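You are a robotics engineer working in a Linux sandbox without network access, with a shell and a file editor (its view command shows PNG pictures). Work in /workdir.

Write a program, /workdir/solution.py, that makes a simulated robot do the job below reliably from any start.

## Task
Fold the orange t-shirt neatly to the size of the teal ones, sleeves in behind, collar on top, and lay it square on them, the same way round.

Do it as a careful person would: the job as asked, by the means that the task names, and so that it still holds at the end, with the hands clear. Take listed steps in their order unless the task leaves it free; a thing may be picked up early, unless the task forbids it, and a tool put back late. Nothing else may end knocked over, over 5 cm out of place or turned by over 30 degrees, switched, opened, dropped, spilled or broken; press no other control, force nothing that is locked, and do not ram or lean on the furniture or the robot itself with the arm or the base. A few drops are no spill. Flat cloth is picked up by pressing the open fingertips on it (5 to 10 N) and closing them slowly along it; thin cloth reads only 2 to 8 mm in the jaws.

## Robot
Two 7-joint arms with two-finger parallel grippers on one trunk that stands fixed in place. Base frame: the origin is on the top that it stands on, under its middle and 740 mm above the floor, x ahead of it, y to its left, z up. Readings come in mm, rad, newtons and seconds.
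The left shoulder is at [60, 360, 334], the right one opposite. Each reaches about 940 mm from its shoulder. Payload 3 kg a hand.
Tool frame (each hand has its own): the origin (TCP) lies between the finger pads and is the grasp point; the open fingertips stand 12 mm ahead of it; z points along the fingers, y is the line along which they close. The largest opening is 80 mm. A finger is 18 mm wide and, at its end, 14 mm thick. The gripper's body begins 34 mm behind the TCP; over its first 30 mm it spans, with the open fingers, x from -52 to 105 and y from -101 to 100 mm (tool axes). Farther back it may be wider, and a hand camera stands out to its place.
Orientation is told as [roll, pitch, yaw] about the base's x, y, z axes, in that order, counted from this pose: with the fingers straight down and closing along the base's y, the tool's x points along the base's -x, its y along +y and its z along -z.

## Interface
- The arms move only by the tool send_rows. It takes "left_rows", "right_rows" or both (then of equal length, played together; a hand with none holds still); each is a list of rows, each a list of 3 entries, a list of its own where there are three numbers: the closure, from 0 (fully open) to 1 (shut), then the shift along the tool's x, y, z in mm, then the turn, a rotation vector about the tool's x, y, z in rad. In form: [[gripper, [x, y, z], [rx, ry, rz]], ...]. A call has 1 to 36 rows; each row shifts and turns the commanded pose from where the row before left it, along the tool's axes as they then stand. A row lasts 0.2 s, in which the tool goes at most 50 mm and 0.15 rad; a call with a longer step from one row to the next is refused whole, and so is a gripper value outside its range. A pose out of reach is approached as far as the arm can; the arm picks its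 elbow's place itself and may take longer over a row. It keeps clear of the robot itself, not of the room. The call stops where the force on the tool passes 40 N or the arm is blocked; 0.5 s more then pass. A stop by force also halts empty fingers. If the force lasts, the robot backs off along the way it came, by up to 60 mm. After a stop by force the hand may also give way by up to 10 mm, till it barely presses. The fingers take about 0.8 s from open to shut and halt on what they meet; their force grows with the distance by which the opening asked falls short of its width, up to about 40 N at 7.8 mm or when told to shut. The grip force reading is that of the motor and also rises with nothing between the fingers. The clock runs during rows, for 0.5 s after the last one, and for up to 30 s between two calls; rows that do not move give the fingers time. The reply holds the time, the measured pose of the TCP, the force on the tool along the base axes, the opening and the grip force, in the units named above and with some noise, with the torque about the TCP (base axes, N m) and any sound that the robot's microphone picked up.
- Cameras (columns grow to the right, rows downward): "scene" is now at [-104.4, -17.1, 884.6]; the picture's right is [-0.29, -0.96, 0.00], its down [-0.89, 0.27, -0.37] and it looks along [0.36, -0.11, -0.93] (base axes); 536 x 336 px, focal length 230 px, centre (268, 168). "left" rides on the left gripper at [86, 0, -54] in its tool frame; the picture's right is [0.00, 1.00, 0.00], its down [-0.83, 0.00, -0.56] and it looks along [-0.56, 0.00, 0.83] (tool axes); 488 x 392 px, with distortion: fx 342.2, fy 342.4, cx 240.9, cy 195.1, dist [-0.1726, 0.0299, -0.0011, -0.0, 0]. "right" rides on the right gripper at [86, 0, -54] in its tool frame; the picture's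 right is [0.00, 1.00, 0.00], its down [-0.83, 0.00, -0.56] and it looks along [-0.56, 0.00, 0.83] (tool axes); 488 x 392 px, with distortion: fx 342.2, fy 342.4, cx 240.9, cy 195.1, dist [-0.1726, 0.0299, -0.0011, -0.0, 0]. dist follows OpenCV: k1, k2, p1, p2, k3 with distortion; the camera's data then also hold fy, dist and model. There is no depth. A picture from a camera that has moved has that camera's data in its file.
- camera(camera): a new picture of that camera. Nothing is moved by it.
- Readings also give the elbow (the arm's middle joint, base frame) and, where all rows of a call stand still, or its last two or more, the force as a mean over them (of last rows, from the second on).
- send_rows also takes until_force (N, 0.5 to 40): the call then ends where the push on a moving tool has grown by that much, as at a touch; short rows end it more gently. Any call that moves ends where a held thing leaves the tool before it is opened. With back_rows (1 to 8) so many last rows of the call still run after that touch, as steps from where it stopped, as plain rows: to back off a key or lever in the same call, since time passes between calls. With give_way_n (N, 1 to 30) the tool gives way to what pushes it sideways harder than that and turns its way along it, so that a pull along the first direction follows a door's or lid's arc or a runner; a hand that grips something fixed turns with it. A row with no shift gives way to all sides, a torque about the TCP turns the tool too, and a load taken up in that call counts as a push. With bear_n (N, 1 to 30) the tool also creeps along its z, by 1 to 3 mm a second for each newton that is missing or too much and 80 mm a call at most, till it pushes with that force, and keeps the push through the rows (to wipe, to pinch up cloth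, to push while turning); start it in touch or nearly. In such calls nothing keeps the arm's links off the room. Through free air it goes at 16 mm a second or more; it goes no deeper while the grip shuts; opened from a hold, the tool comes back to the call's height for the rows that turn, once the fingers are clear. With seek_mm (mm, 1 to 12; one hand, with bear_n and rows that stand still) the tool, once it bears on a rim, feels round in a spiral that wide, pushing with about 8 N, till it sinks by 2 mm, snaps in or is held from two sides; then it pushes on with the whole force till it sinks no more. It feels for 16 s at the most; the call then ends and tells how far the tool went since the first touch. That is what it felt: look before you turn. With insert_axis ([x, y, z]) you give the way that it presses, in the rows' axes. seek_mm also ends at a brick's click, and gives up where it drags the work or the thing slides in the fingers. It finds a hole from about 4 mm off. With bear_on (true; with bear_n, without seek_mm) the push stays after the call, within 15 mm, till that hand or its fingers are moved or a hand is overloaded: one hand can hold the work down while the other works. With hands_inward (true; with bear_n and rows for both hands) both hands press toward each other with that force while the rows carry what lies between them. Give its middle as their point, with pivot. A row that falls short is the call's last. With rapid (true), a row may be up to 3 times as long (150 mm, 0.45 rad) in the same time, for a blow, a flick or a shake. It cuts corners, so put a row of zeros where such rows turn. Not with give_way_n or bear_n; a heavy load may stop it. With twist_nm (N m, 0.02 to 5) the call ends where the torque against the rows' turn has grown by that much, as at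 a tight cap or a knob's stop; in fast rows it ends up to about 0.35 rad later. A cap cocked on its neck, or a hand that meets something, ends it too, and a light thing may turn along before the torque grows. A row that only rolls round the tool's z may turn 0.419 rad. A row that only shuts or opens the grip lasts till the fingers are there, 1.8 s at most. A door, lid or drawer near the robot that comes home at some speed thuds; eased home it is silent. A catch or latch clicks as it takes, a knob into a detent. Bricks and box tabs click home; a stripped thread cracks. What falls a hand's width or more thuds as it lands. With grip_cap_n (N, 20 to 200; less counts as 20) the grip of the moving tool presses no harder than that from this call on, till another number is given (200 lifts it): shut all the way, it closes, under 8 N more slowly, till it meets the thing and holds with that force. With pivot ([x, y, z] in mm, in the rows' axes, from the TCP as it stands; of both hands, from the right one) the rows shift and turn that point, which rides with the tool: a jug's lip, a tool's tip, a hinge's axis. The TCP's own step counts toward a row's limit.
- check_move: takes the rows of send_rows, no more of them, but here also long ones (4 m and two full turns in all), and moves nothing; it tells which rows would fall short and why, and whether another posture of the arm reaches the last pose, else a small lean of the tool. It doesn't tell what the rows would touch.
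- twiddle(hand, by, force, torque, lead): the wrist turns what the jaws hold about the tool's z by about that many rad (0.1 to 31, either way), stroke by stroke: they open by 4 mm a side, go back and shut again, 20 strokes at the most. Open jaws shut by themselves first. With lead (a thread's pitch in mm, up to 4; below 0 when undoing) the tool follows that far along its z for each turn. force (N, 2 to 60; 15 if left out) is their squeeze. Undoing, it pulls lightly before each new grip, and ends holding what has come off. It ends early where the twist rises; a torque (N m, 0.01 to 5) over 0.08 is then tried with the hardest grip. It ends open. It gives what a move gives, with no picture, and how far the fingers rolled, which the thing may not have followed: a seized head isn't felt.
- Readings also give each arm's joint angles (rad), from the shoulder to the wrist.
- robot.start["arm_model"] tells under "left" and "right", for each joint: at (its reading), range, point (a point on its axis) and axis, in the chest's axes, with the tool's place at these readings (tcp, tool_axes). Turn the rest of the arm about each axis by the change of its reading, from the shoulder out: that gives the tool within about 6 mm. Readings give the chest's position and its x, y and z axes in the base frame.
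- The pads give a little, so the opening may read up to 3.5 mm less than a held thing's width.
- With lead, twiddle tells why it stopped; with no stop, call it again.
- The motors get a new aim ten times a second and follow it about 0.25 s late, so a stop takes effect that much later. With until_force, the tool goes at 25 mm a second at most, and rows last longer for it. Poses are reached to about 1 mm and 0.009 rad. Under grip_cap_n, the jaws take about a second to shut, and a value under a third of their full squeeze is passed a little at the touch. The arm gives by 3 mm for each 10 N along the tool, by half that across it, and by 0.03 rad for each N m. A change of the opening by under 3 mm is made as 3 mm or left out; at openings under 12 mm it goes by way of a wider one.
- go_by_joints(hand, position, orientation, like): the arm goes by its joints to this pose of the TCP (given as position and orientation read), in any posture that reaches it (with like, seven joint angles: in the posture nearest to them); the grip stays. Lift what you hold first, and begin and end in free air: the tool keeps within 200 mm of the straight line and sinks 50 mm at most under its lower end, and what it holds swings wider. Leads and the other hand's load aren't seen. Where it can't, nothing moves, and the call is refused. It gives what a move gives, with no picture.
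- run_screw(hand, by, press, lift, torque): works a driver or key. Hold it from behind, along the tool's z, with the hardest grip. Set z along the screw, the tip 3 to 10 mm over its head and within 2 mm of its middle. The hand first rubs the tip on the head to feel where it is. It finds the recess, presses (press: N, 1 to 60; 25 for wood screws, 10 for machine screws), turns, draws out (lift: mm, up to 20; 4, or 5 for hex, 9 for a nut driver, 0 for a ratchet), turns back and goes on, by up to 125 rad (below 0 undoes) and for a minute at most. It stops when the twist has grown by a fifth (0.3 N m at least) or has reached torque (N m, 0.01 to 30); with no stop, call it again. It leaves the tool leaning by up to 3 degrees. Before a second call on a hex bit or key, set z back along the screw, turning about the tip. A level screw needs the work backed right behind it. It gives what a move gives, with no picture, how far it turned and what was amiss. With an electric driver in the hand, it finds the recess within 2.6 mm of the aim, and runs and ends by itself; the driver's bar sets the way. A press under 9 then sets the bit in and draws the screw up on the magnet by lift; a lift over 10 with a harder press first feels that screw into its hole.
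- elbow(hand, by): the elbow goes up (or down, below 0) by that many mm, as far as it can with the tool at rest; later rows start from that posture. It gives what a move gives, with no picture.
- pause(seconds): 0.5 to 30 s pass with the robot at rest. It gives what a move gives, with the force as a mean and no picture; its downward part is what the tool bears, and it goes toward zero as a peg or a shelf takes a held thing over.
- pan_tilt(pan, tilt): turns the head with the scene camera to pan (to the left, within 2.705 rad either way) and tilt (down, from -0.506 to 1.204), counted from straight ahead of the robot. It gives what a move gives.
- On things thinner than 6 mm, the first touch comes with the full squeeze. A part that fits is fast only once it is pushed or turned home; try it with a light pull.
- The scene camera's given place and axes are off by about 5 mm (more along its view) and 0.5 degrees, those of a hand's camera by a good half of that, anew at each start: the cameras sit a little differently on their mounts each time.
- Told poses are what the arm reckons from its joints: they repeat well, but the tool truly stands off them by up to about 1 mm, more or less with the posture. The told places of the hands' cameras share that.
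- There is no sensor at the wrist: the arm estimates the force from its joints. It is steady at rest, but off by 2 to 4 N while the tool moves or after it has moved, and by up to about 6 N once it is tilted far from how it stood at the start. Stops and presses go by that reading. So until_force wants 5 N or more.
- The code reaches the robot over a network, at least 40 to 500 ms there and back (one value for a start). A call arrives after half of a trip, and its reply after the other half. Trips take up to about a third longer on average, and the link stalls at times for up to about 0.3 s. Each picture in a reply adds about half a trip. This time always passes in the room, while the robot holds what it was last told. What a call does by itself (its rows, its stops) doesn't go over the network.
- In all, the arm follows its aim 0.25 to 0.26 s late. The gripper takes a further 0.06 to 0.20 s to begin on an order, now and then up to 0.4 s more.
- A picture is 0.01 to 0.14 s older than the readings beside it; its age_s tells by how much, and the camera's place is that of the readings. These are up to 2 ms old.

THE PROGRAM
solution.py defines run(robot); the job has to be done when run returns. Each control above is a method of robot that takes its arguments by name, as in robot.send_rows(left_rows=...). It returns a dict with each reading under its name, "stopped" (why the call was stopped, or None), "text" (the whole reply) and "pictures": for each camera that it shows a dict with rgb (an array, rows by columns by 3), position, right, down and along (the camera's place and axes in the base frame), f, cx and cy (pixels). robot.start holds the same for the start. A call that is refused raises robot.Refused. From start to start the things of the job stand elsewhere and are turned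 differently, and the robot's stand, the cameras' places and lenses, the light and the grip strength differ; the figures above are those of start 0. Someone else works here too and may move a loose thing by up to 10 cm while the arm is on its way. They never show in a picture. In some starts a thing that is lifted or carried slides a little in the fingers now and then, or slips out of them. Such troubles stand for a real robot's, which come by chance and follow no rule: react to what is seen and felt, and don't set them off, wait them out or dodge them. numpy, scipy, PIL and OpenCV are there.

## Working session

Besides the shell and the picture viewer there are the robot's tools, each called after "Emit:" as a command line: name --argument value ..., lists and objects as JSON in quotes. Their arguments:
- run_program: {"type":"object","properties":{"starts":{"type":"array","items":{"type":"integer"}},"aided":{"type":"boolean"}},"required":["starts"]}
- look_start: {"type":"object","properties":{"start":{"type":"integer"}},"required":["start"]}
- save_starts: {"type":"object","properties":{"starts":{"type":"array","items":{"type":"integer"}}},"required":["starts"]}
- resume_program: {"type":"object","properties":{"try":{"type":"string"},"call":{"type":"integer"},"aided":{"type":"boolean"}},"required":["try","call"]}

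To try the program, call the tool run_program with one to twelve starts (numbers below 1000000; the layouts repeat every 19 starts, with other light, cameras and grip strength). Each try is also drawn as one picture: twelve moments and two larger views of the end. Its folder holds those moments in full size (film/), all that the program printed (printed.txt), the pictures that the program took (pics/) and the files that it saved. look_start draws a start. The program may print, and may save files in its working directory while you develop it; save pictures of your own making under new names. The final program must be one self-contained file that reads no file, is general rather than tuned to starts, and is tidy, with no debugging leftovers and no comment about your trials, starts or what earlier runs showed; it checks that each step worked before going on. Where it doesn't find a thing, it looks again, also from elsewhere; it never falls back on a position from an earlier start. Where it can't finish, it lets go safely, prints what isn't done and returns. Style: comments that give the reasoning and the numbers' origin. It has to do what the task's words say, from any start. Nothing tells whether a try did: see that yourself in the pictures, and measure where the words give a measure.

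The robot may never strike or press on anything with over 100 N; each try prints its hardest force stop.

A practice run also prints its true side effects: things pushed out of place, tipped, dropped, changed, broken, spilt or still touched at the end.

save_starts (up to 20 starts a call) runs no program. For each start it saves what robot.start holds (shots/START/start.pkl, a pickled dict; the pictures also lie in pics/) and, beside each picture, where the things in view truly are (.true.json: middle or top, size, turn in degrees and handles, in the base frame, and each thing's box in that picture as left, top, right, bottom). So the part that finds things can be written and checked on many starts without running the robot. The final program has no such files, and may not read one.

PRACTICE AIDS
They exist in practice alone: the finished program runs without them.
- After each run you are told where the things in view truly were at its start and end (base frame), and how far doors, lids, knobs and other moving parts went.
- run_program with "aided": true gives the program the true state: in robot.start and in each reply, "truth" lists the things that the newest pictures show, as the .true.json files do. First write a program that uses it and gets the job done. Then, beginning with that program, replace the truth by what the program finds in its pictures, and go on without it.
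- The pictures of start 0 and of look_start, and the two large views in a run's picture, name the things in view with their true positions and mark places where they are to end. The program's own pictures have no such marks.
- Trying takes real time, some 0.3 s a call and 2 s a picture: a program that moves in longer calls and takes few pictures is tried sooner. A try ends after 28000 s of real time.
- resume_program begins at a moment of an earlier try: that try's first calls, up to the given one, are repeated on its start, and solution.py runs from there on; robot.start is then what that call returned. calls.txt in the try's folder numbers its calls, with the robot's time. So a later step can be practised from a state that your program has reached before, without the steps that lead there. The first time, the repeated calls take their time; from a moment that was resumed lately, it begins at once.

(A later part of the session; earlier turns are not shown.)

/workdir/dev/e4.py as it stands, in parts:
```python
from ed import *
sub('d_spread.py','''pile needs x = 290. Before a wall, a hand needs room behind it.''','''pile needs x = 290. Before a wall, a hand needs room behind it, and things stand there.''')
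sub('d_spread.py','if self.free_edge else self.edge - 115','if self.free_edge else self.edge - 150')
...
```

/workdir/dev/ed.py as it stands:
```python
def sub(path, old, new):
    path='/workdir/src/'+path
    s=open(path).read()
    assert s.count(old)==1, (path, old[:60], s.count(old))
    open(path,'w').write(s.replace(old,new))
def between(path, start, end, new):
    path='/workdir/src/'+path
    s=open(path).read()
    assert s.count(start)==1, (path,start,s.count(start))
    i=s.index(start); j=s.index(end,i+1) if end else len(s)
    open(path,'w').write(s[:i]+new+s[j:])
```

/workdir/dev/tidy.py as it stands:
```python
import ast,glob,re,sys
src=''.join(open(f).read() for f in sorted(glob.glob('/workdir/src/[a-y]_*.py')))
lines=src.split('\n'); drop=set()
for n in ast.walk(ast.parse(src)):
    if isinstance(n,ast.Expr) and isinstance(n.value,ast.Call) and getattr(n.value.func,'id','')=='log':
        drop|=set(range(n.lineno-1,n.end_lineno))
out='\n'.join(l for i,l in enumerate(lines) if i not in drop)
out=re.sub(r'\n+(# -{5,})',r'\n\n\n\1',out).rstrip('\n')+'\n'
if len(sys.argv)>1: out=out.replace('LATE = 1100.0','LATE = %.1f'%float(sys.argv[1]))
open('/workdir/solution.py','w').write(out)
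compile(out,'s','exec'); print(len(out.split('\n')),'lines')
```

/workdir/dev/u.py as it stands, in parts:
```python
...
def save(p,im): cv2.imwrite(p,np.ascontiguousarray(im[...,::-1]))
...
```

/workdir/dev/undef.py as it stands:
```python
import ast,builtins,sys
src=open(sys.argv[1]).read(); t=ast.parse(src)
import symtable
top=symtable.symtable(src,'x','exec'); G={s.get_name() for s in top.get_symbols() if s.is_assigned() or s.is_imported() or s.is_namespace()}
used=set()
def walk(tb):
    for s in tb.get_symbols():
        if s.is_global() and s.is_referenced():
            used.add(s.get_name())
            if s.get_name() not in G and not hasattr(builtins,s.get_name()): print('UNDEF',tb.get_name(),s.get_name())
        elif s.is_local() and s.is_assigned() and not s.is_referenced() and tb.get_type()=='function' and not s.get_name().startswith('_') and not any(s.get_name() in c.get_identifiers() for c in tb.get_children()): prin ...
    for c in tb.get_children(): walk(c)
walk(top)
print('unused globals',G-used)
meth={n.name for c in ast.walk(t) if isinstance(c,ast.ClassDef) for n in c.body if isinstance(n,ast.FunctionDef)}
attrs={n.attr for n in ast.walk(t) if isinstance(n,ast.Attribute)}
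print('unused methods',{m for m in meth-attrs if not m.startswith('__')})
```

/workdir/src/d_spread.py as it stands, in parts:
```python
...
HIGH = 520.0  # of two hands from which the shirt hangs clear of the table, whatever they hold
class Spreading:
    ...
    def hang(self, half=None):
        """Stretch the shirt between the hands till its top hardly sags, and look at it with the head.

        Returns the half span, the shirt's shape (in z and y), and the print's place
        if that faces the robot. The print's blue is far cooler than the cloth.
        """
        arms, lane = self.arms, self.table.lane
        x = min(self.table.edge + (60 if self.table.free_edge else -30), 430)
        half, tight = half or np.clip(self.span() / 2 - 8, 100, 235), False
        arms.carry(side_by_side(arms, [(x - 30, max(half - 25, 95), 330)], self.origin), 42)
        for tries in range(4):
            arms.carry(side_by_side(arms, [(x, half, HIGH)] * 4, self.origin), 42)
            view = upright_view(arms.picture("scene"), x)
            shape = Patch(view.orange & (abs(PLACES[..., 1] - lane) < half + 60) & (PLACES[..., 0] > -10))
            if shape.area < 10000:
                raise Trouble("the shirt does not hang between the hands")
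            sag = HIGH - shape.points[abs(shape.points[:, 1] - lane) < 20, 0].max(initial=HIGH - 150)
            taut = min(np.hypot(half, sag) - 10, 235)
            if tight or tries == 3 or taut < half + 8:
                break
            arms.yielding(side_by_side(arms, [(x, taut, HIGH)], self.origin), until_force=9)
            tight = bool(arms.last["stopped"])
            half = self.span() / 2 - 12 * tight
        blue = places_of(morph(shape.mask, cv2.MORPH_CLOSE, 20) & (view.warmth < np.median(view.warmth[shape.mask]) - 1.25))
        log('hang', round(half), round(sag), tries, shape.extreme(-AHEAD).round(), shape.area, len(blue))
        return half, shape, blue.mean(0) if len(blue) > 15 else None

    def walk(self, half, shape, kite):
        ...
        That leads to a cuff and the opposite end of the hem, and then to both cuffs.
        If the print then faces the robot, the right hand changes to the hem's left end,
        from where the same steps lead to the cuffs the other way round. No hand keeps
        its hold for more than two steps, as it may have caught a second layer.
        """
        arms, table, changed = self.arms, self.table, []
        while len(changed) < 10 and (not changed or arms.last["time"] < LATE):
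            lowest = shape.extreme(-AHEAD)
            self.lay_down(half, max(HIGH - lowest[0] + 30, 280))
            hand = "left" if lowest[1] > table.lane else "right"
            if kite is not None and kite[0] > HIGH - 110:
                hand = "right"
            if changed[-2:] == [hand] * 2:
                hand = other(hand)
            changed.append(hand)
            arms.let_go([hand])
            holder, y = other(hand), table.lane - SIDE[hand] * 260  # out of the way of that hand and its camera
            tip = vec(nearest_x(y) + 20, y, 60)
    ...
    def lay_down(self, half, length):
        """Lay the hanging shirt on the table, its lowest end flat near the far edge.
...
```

View /tmp/m0.png

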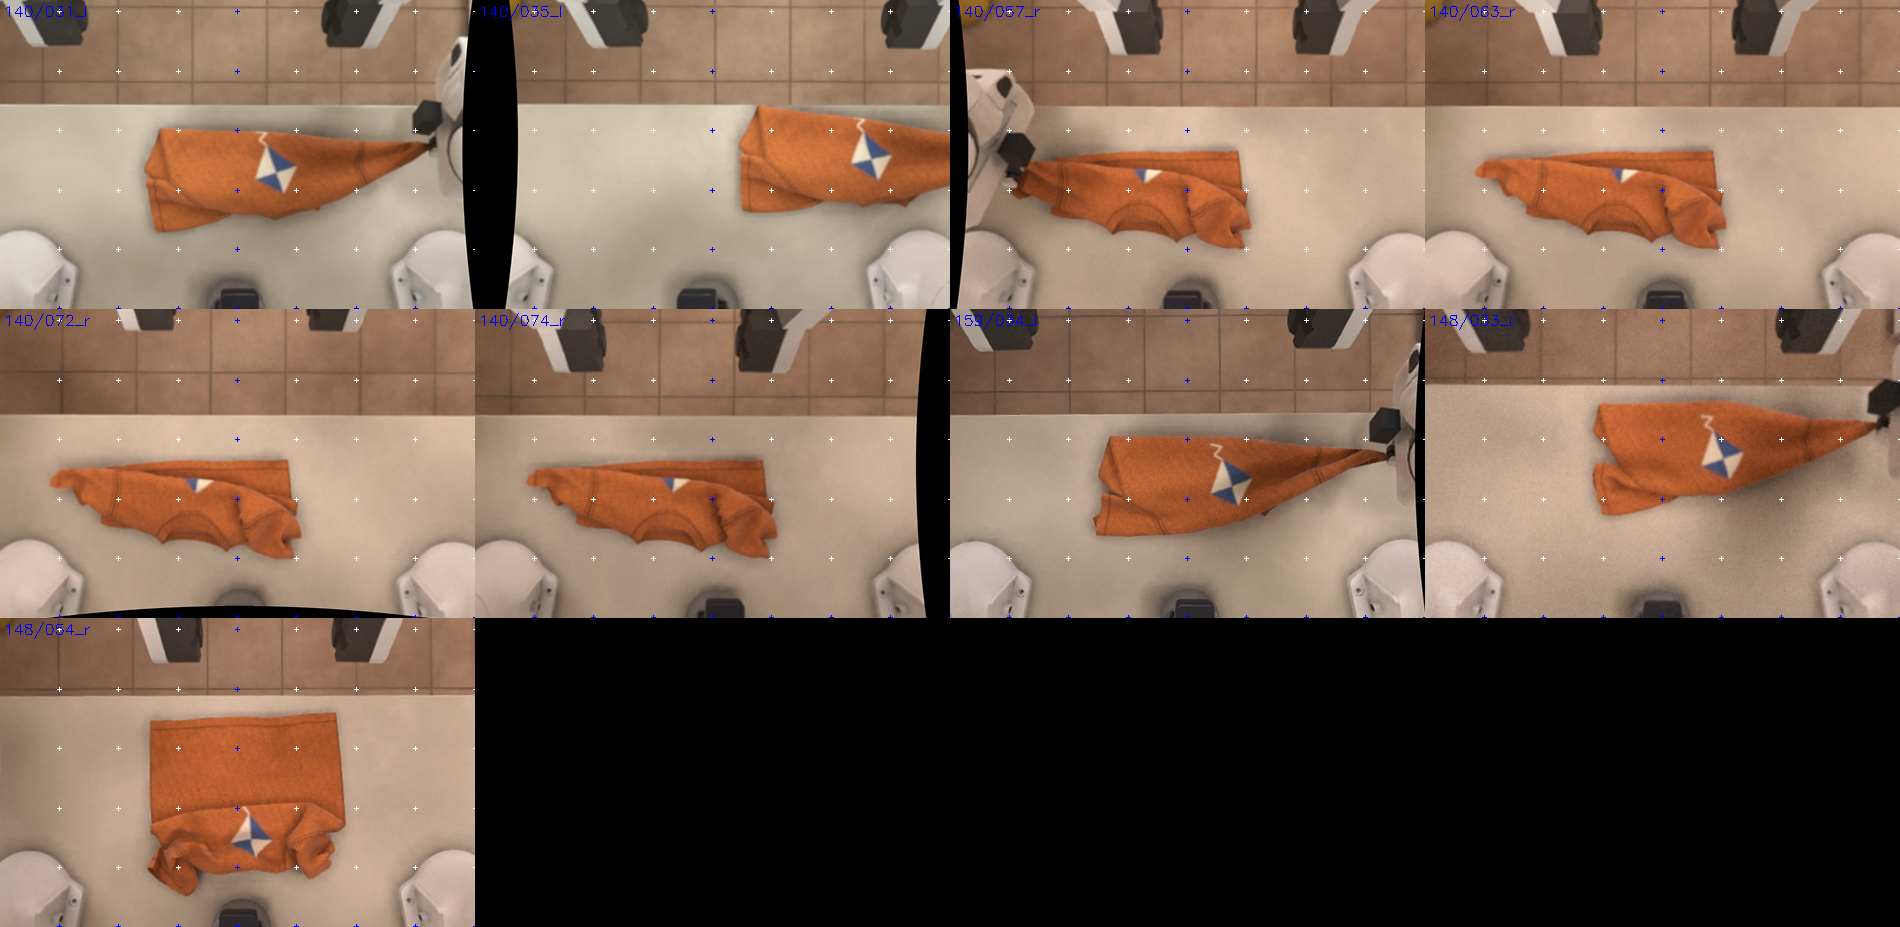

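```bash
cd /workdir/dev; python - <<'E'
from ed import *
sub('d_spread.py','''            self.lay_down(half, max(HIGH - lowest[0] + 30, 280))
''','''            # The head sees the hang a little short; on a shallow table, taking it for too long drags its end far in.
            self.lay_down(half, max(HIGH - lowest[0] + np.interp(table.edge, [345, 440], [10, 30]), 280))
''')
sub('d_spread.py','''        sag = HIGH''','''        sag = HIGH''') if False else None
E
python tidy.py; python undef.py ../solution.py | tail -3; grep -B1 ATTEMPT ../runs/071_start137/log.txt | cut -c1-60; for s in 148 150 133 146; do grep -B1 "^ATTEMPT\|^== home" ../runs/071_start$s/log.txt | grep -o "t=[0-9.]* r=[0-9]*" | tr '\n' ' '; tail -1 ../runs/071_start$s/log.txt | cut -c1-30; done; sed -n '/^def put_down/,$p' ../solution.py; awk 'length>125' ../solution.py | wc -l; grep -n -B3 -A3 "return corners if\|_, _, across\|error = Box\|return best\[0\]" ../solution.py | head -60
```

```text
1656 lines
unused local put_down axes
unused globals {'run'}
unused methods set()
send t=37.8 r=53 r [ 450 -520  320] F1 g43.9 u-122 q[-0.3 -0
ATTEMPT 0 37.8 ['there is no way to slide the pile']
--
send t=103.6 r=356 r [ 320 -170  400] F1 g43.9 u-100 q[ 0.8 
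ATTEMPT 1 103.6 ['there is no way to slide the pile']
--
send t=139.6 r=545 r [ 321 -171  400] F1 g44.4 u-99 q[ 0.7 -
ATTEMPT 2 139.6 ['there is no way to slide the pile']
--
send t=175.2 r=861 r [ 320 -170  400] F1 g43.9 u-99 q[ 0.7 -
ATTEMPT 3 175.2 ['there is no way to slide the pile']
--
send t=212.2 r=1081 r [ 321 -170  400] F3 g44.4 u-100 q[ 0.7
ATTEMPT 4 212.2 ['there is no way to slide the pile']
jump t=456.4 r=2590 l [440 480
jump t=319.5 r=1834 l [440 480
t=273.6 r=1664 jump t=672.4 r=4929 l [440 480
t=204.7 r=1512 jump t=776.4 r=6353 l [440 480
def put_down(arms, table):
    """Free both hands, leaving the shirt on the table."""
    carrier = [hand for hand in SIDE if arms.holds(hand) and arms.aim[hand][0][2] > 60][-1:]
    for hand in SIDE:
        if hand not in carrier:
            arms.yielding({hand: [(None, None, 44.0)]})
            arms.yielding({hand: [(arms.aim[hand][0] + [10, SIDE[hand] * 40, 90 * (arms.aim[hand][0][2] < 200)],)]})
    for hand in carrier:
        arms.park(other(hand))
        x, y = min(table.edge - 140, 330), table.lane + 30 * SIDE[hand]
        axes = tool_axes(yaw=SIDE[hand] * CAMERA_OUT)
        arms.yielding({hand: [(tip, eased(hand, tip, axes)) for tip in
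                              (vec(max(x, 300), y, 560), vec(x, y + 80, 480), vec(x, y - 120, 60))]})
        arms.yielding({hand: [(None, None, 44.0)]})
        arms.rise(hand)


def fold(arms, table, sliding, anew):
    """One try, from a heap to the folded shirt on the pile; returns its faults."""
    spreading, folding = Spreading(arms, table), Folding(arms, table)
    if anew:
        again(arms, spreading.drag_aside)
        table.find_pile()
    if sliding.lack() > 0:
        table.cloth_outline = table.find_shirt()[1].outline
        sliding.out_of_lane()
    spreading.run()
    folding.fold_sleeves()
    sliding.beside(folding.neck)
    error = folding.head_error()
    if norm(error) > 25:  # more than that camera errs: the pile has been moved
        table.find_pile()
        sliding.beside(folding.neck)
        error = folding.head_error()
    again(arms, folding.take_shoulders)
    folding.lay_lower_half(error)
    folding.lay_upper_half()
    folding.stroke(32)
    faults = folding.faults()
    if faults and not any("side" in fault for fault in faults):  # a curl or a wave may need a closer stroke
        folding.stroke(28)
        faults = folding.faults()
    return faults


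def run(robot):
    arms = Arms(robot)
    table = Table(arms)
    sliding = Sliding(arms, table)
    # The last two come from measuring a part of a picture that shows no cloth.
    failures = (Trouble, robot.Refused, ValueError, IndexError)
    try:
        table.survey()
    except failures as trouble:
        print("The shirt is not folded:", trouble)
        return
    stuck = 0
    for tries in range(TRIES):
        try:
            faults, on_pile = fold(arms, table, sliding, tries > 0), True
        except failures as trouble:
            faults, on_pile = [str(trouble)], False
            stuck += isinstance(trouble, Stuck)  # dragging the shirt out of the pile's way helps once or never
            put_down(arms, table)
        if not faults or stuck > 1 or arms.last["time"] > LATE:
            break
        print("Beginning anew:", "; ".join(faults))
    for fault in faults:
        print("The shirt is not neatly folded on the pile:", fault)
    try:
        if sliding.touched and not on_pile:
            again(arms, Spreading(arms, table).drag_aside)
            table.cloth_outline = table.find_shirt()[1].outline
            table.find_pile()
        sliding.home(on_pile)
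    except failures as trouble:
        print("The pile is not back in its place:", trouble)
        put_down(arms, table)
    for hand in SIDE:
        arms.park(hand)
9
975-        between = np.arange(ends["right"], ends["left"] + len(cloth.outline) * (ends["left"] < ends["right"]))
976-        stray = abs((cloth.outline.take(between, 0, mode="wrap") - corners["right"]) @ unit(left_of(hem))).max()
977-        stitched = np.median(stitching(view, cloth).take(between, mode="wrap"))  # the hem has 0.09, a fold 0.02
978:        return corners if stray < 35 and stitched > 0.045 else None
979-
980-    def take_hem(self):
981-        arms, table = self.arms, self.table
--
1031-        for side in (-1, 1):
1032-            again(self.arms, self.fold_sleeve, side)
1033-        cloth = self.measure()
1034:        _, _, across = self.upper_part(cloth, 45, 170)
1035-        if abs(across).max() > CREASE + 34:
1036-            raise Trouble("a sleeve has fallen back out")
1037-
--
1140-        for hand in SIDE:
1141-            self.arms.park(hand)
1142-        teal = Patch(View(self.arms.picture("scene"), PILE_TOP / 2).teal)
1143:        error = Box(teal, self.table.pile.top).middle - self.table.pile.middle if teal.area > 30000 else vec(0, 0)
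1144-        return error
1145-
1146-    def lower_half(self, origin, turn):
--
1536-                        seen.add(cell)
1537-                        guess = 400 + norm(push.end[:2] - goal[:2]) + 700 * max(abs(wrap(push.end[2] - goal[2])) - 0.5, 0)
1538-                        heapq.heappush(queue, (price + guess, len(seen), price, push.end, before + [push]))
1539:        return best[0], best[1][0]
1540-
1541-    def drive(self, push):
1542-        """Make a push, or as much of it as the arm can, and tell where the pile should be then.
```

Emit:
run_program --starts '[175]'

```text
start 175: the program ran to its end; ended at 82 s after 62 calls; force stops 0; side effects: none; picture: runs/072_start175/film.png
truly, at the start (base frame, mm): orange t-shirt middle [150.0, 89.0, 22.0], its own corners (two of the hem, then the upper outer ends) [[96.0, 76.0, 3.0], [155.0, 94.0, 2.0], [170.0, 22.0, 1.0], [129.0, 210.0, 2.0]], the middle of its top edge [201.0, 114.0, 2.0], 22% lying open; nail brush middle [560.0, 510.0, 17.0], turned -78.0 degrees; bar of soap middle [535.0, 640.0, 15.0], turned -20.0 degrees; soap box middle [550.0, -300.0, 17.0], turned -99.0 degrees
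truly, at the end (base frame, mm): orange t-shirt middle [327.0, -63.0, 19.0], its own corners (two of the hem, then the upper outer ends) [[351.0, 134.0, 6.0], [342.0, 65.0, 1.0], [297.0, -32.0, 1.0], [421.0, -96.0, 1.0]], the middle of its top edge [309.0, -169.0, 8.0], 31% lying open; lid middle [530.0, -480.0, 114.0], turned -86.0 degrees; laundry pod tub middle [530.0, -480.0, 58.0], turned -86.0 degrees; nail brush middle [560.0, 510.0, 17.0], turned -78.0 degrees; bar of soap middle [535.0, 640.0, 15.0], turned -20.0 degrees; soap box middle [550.0, -300.0, 17.0], turned -99.0 degrees
Beginning anew: there is no way to slide the pile
The shirt is not neatly folded on the pile: there is no way to slide the pile
```

```bash
cd /workdir; cp solution.py final_1100.py; python dev/tidy.py 200; grep -n "^LATE" solution.py
```

```text
1656 lines
23:LATE = 200.0                     # s; a clean try takes about 350, and none is begun after this
```

Emit:
run_program --starts '[176,177,178,179,180,181,182,183,184,185,186,187]'

```text
start 176: the program ran to its end; ended at 300 s after 165 calls; force stops 0; side effects: none; picture: runs/073_start176/film.png
truly, at the start (base frame, mm): orange t-shirt middle [210.0, 5.0, 22.0], its own corners (two of the hem, then the upper outer ends) [[263.0, 24.0, 3.0], [206.0, 0.0, 2.0], [184.0, 70.0, 1.0], [243.0, -113.0, 2.0]], the middle of its top edge [161.0, -25.0, 2.0], 22% lying open; folded teal t-shirt middle [334.0, 326.0, 31.0], turned 100.0 degrees; folded teal t-shirt middle [323.0, 314.0, 10.0], turned 97.0 degrees
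truly, at the end (base frame, mm): orange t-shirt middle [343.0, 326.0, 56.0], its own corners (two of the hem, then the upper outer ends) [[270.0, 253.0, 45.0], [271.0, 332.0, 45.0], [323.0, 415.0, 43.0], [305.0, 353.0, 64.0]], the middle of its top edge [226.0, 331.0, 43.0], 29% lying open; folded teal t-shirt middle [337.0, 328.0, 31.0], turned 91.0 degrees; folded teal t-shirt middle [327.0, 325.0, 10.0], turned 89.0 degrees

start 177: the program ran to its end; ended at 283 s after 154 calls; force stops 0; side effects: none; picture: runs/073_start177/film.png
truly, at the start (base frame, mm): orange t-shirt middle [199.0, 16.0, 22.0], its own corners (two of the hem, then the upper outer ends) [[239.0, 54.0, 3.0], [197.0, 9.0, 2.0], [148.0, 64.0, 1.0], [278.0, -79.0, 2.0]], the middle of its top edge [167.0, -32.0, 2.0], 22% lying open; folded teal t-shirt middle [290.0, 408.0, 31.0], turned 101.0 degrees; folded teal t-shirt middle [279.0, 396.0, 10.0], turned 98.0 degrees
truly, at the end (base frame, mm): orange t-shirt middle [302.0, 409.0, 56.0], its own corners (two of the hem, then the upper outer ends) [[233.0, 373.0, 48.0], [237.0, 396.0, 51.0], [273.0, 411.0, 55.0], [277.0, 336.0, 47.0]], the middle of its top edge [198.0, 384.0, 43.0], 26% lying open; folded teal t-shirt middle [297.0, 408.0, 31.0], turned 104.0 degrees; folded teal t-shirt middle [288.0, 400.0, 10.0], turned 104.0 degrees

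start 178: the program ran to its end; ended at 698 s after 328 calls; force stops 1, the hardest at 40 N; side effects: none; picture: runs/073_start178/film.png
truly, at the start (base frame, mm): orange t-shirt middle [132.0, 84.0, 22.0], its own corners (two of the hem, then the upper outer ends) [[185.0, 100.0, 3.0], [127.0, 79.0, 2.0], [108.0, 150.0, 1.0], [159.0, -36.0, 2.0]], the middle of its top edge [81.0, 56.0, 2.0], 22% lying open; folded teal t-shirt middle [135.0, 570.0, 31.0], turned 62.0 degrees
truly, at the end (base frame, mm): orange t-shirt middle [141.0, 566.0, 54.0], its own corners (two of the hem, then the upper outer ends) [[21.0, 513.0, 52.0], [82.0, 550.0, 46.0], [129.0, 642.0, 50.0], [135.0, 517.0, 47.0]], the middle of its top edge [23.0, 602.0, 43.0], 31% lying open; folded teal t-shirt middle [127.0, 571.0, 31.0], turned 74.0 degrees

start 179: the program ran to its end; ended at 358 s after 180 calls; force stops 0; side effects: none; picture: runs/073_start179/film.png
truly, at the start (base frame, mm): orange t-shirt middle [316.0, 21.0, 22.0], its own corners (two of the hem, then the upper outer ends) [[367.0, 43.0, 3.0], [311.0, 16.0, 2.0], [285.0, 84.0, 1.0], [356.0, -95.0, 2.0]], the middle of its top edge [269.0, -12.0, 2.0], 22% lying open; folded teal t-shirt middle [276.0, 472.0, 31.0], turned 82.0 degrees; folded teal t-shirt middle [267.0, 476.0, 10.0], turned 79.0 degrees
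truly, at the end (base frame, mm): orange t-shirt middle [296.0, 482.0, 56.0], its own corners (two of the hem, then the upper outer ends) [[234.0, 495.0, 51.0], [229.0, 485.0, 58.0], [294.0, 582.0, 43.0], [250.0, 434.0, 49.0]], the middle of its top edge [187.0, 502.0, 43.0], 26% lying open; folded teal t-shirt middle [289.0, 481.0, 31.0], turned 81.0 degrees; folded teal t-shirt middle [280.0, 487.0, 10.0], turned 80.0 degrees

start 180: the program ran to its end; ended at 451 s after 231 calls; force stops 0; side effects: none; picture: runs/073_start180/film.png
truly, at the start (base frame, mm): orange t-shirt middle [269.0, 4.0, 22.0], its own corners (two of the hem, then the upper outer ends) [[325.0, 5.0, 3.0], [263.0, 0.0, 2.0], [264.0, 74.0, 1.0], [264.0, -119.0, 2.0]], the middle of its top edge [213.0, -10.0, 2.0], 21% lying open; folded teal t-shirt middle [312.0, 253.0, 31.0], turned 89.0 degrees; folded teal t-shirt middle [302.0, 251.0, 10.0], turned 86.0 degrees
truly, at the end (base frame, mm): orange t-shirt middle [306.0, 244.0, 55.0], its own corners (two of the hem, then the upper outer ends) [[245.0, 204.0, 45.0], [215.0, 345.0, 43.0], [264.0, 269.0, 46.0], [295.0, 140.0, 58.0]], the middle of its top edge [180.0, 255.0, 40.0], 31% lying open; folded teal t-shirt middle [303.0, 252.0, 31.0], turned 90.0 degrees; folded teal t-shirt middle [293.0, 249.0, 10.0], turned 88.0 degrees
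The shirt is not neatly folded on the pile: it is not the pile's size

start 181: the program ran to its end; ended at 459 s after 244 calls; force stops 0; side effects: none; picture: runs/073_start181/film.png
truly, at the start (base frame, mm): orange t-shirt middle [193.0, 124.0, 22.0], its own corners (two of the hem, then the upper outer ends) [[230.0, 165.0, 3.0], [192.0, 117.0, 2.0], [138.0, 167.0, 1.0], [280.0, 37.0, 1.0]], the middle of its top edge [166.0, 73.0, 2.0], 21% lying open; folded teal t-shirt middle [274.0, 495.0, 31.0], turned 87.0 degrees; folded teal t-shirt middle [264.0, 495.0, 10.0], turned 84.0 degrees
truly, at the end (base frame, mm): orange t-shirt middle [296.0, 487.0, 55.0], its own corners (two of the hem, then the upper outer ends) [[249.0, 504.0, 48.0], [194.0, 561.0, 44.0], [289.0, 495.0, 51.0], [257.0, 516.0, 63.0]], the middle of its top edge [180.0, 502.0, 43.0], 29% lying open; folded teal t-shirt middle [284.0, 492.0, 31.0], turned 92.0 degrees; folded teal t-shirt middle [273.0, 487.0, 10.0], turned 91.0 degrees
The shirt is not neatly folded on the pile: it is not the pile's size

start 182: the program ran to its end; ended at 328 s after 158 calls; force stops 1, the hardest at 40 N; side effects: none; picture: runs/073_start182/film.png
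truly, at the start (base frame, mm): orange t-shirt middle [271.0, 30.0, 22.0], its own corners (two of the hem, then the upper outer ends) [[321.0, 54.0, 3.0], [267.0, 24.0, 2.0], [237.0, 91.0, 1.0], [317.0, -84.0, 2.0]], the middle of its top edge [226.0, -6.0, 2.0], 22% lying open; folded teal t-shirt middle [306.0, 483.0, 31.0], turned 102.0 degrees
truly, at the end (base frame, mm): orange t-shirt middle [329.0, 484.0, 59.0], its own corners (two of the hem, then the upper outer ends) [[259.0, 466.0, 43.0], [244.0, 485.0, 53.0], [279.0, 548.0, 56.0], [306.0, 428.0, 58.0]], the middle of its top edge [212.0, 475.0, 43.0], 25% lying open; folded teal t-shirt middle [322.0, 485.0, 31.0], turned 100.0 degrees; folded teal t-shirt middle [313.0, 476.0, 10.0], turned 99.0 degrees

start 183: the program ran to its end; ended at 286 s after 166 calls; force stops 2, the hardest at 40 N; side effects: none; picture: runs/073_start183/film.png
truly, at the start (base frame, mm): orange t-shirt middle [198.0, -156.0, 22.0], its own corners (two of the hem, then the upper outer ends) [[245.0, -126.0, 3.0], [195.0, -162.0, 2.0], [157.0, -99.0, 1.0], [257.0, -264.0, 2.0]], the middle of its top edge [157.0, -197.0, 2.0], 22% lying open
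truly, at the end (base frame, mm): orange t-shirt middle [304.0, -265.0, 29.0], its own corners (two of the hem, then the upper outer ends) [[321.0, -191.0, 16.0], [345.0, -352.0, 2.0], [335.0, -237.0, 26.0], [300.0, -279.0, 3.0]], the middle of its top edge [335.0, -368.0, 27.0], 20% lying open
The shirt is not neatly folded on the pile: the shirt does not open out

start 184: the program ran to its end; ended at 394 s after 180 calls; force stops 0; side effects: none; picture: runs/073_start184/film.png
truly, at the start (base frame, mm): orange t-shirt middle [288.0, 42.0, 22.0], its own corners (two of the hem, then the upper outer ends) [[326.0, 82.0, 3.0], [286.0, 35.0, 2.0], [234.0, 87.0, 1.0], [371.0, -49.0, 2.0]], the middle of its top edge [258.0, -8.0, 2.0], 22% lying open; folded teal t-shirt middle [300.0, 484.0, 31.0], turned 68.0 degrees; folded teal t-shirt middle [290.0, 480.0, 10.0], turned 66.0 degrees
truly, at the end (base frame, mm): orange t-shirt middle [303.0, 476.0, 55.0], its own corners (two of the hem, then the upper outer ends) [[253.0, 505.0, 51.0], [234.0, 498.0, 56.0], [309.0, 574.0, 43.0], [248.0, 402.0, 50.0]], the middle of its top edge [197.0, 530.0, 43.0], 27% lying open; folded teal t-shirt middle [297.0, 487.0, 31.0], turned 76.0 degrees; folded teal t-shirt middle [289.0, 488.0, 10.0], turned 75.0 degrees
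The shirt is not neatly folded on the pile: a side falls short of the pile's

start 185: the program ran to its end; ended at 672 s after 297 calls; force stops 4, the hardest at 40 N; side effects: none; picture: runs/073_start185/film.png
truly, at the start (base frame, mm): orange t-shirt middle [107.0, 114.0, 22.0], its own corners (two of the hem, then the upper outer ends) [[154.0, 144.0, 3.0], [104.0, 108.0, 2.0], [66.0, 171.0, 1.0], [166.0, 6.0, 2.0]], the middle of its top edge [66.0, 73.0, 2.0], 22% lying open
truly, at the end (base frame, mm): orange t-shirt middle [82.0, 579.0, 56.0], its own corners (two of the hem, then the upper outer ends) [[2.0, 576.0, 45.0], [13.0, 671.0, 48.0], [81.0, 582.0, 54.0], [61.0, 598.0, 64.0]], the middle of its top edge [-25.0, 625.0, 43.0], 28% lying open

start 186: the program ran to its end; ended at 408 s after 190 calls; force stops 0; side effects: none; picture: runs/073_start186/film.png
truly, at the start (base frame, mm): orange t-shirt middle [202.0, 158.0, 22.0], its own corners (two of the hem, then the upper outer ends) [[257.0, 167.0, 3.0], [197.0, 154.0, 2.0], [187.0, 227.0, 1.0], [213.0, 36.0, 2.0]], the middle of its top edge [148.0, 137.0, 2.0], 22% lying open; folded teal t-shirt middle [167.0, 544.0, 31.0], turned 82.0 degrees
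truly, at the end (base frame, mm): orange t-shirt middle [167.0, 555.0, 57.0], its own corners (two of the hem, then the upper outer ends) [[79.0, 504.0, 43.0], [92.0, 543.0, 54.0], [139.0, 564.0, 56.0], [141.0, 580.0, 58.0]], the middle of its top edge [53.0, 562.0, 45.0], 26% lying open; folded teal t-shirt middle [162.0, 556.0, 31.0], turned 92.0 degrees

start 187: the program ran to its end; ended at 331 s after 157 calls; force stops 0; side effects: none; picture: runs/073_start187/film.png
truly, at the start (base frame, mm): orange t-shirt middle [223.0, 33.0, 22.0], its own corners (two of the hem, then the upper outer ends) [[260.0, 74.0, 3.0], [222.0, 26.0, 2.0], [168.0, 76.0, 1.0], [310.0, -55.0, 2.0]], the middle of its top edge [196.0, -18.0, 2.0], 22% lying open; folded teal t-shirt middle [281.0, 409.0, 31.0], turned 108.0 degrees; folded teal t-shirt middle [272.0, 398.0, 10.0], turned 105.0 degrees
truly, at the end (base frame, mm): orange t-shirt middle [294.0, 423.0, 57.0], its own corners (two of the hem, then the upper outer ends) [[227.0, 412.0, 50.0], [219.0, 452.0, 45.0], [255.0, 426.0, 55.0], [259.0, 350.0, 46.0]], the middle of its top edge [182.0, 397.0, 43.0], 26% lying open; folded teal t-shirt middle [286.0, 413.0, 31.0], turned 108.0 degrees; folded teal t-shirt middle [278.0, 406.0, 10.0], turned 107.0 degrees
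The shirt is not neatly folded on the pile: a side falls short of the pile's
```

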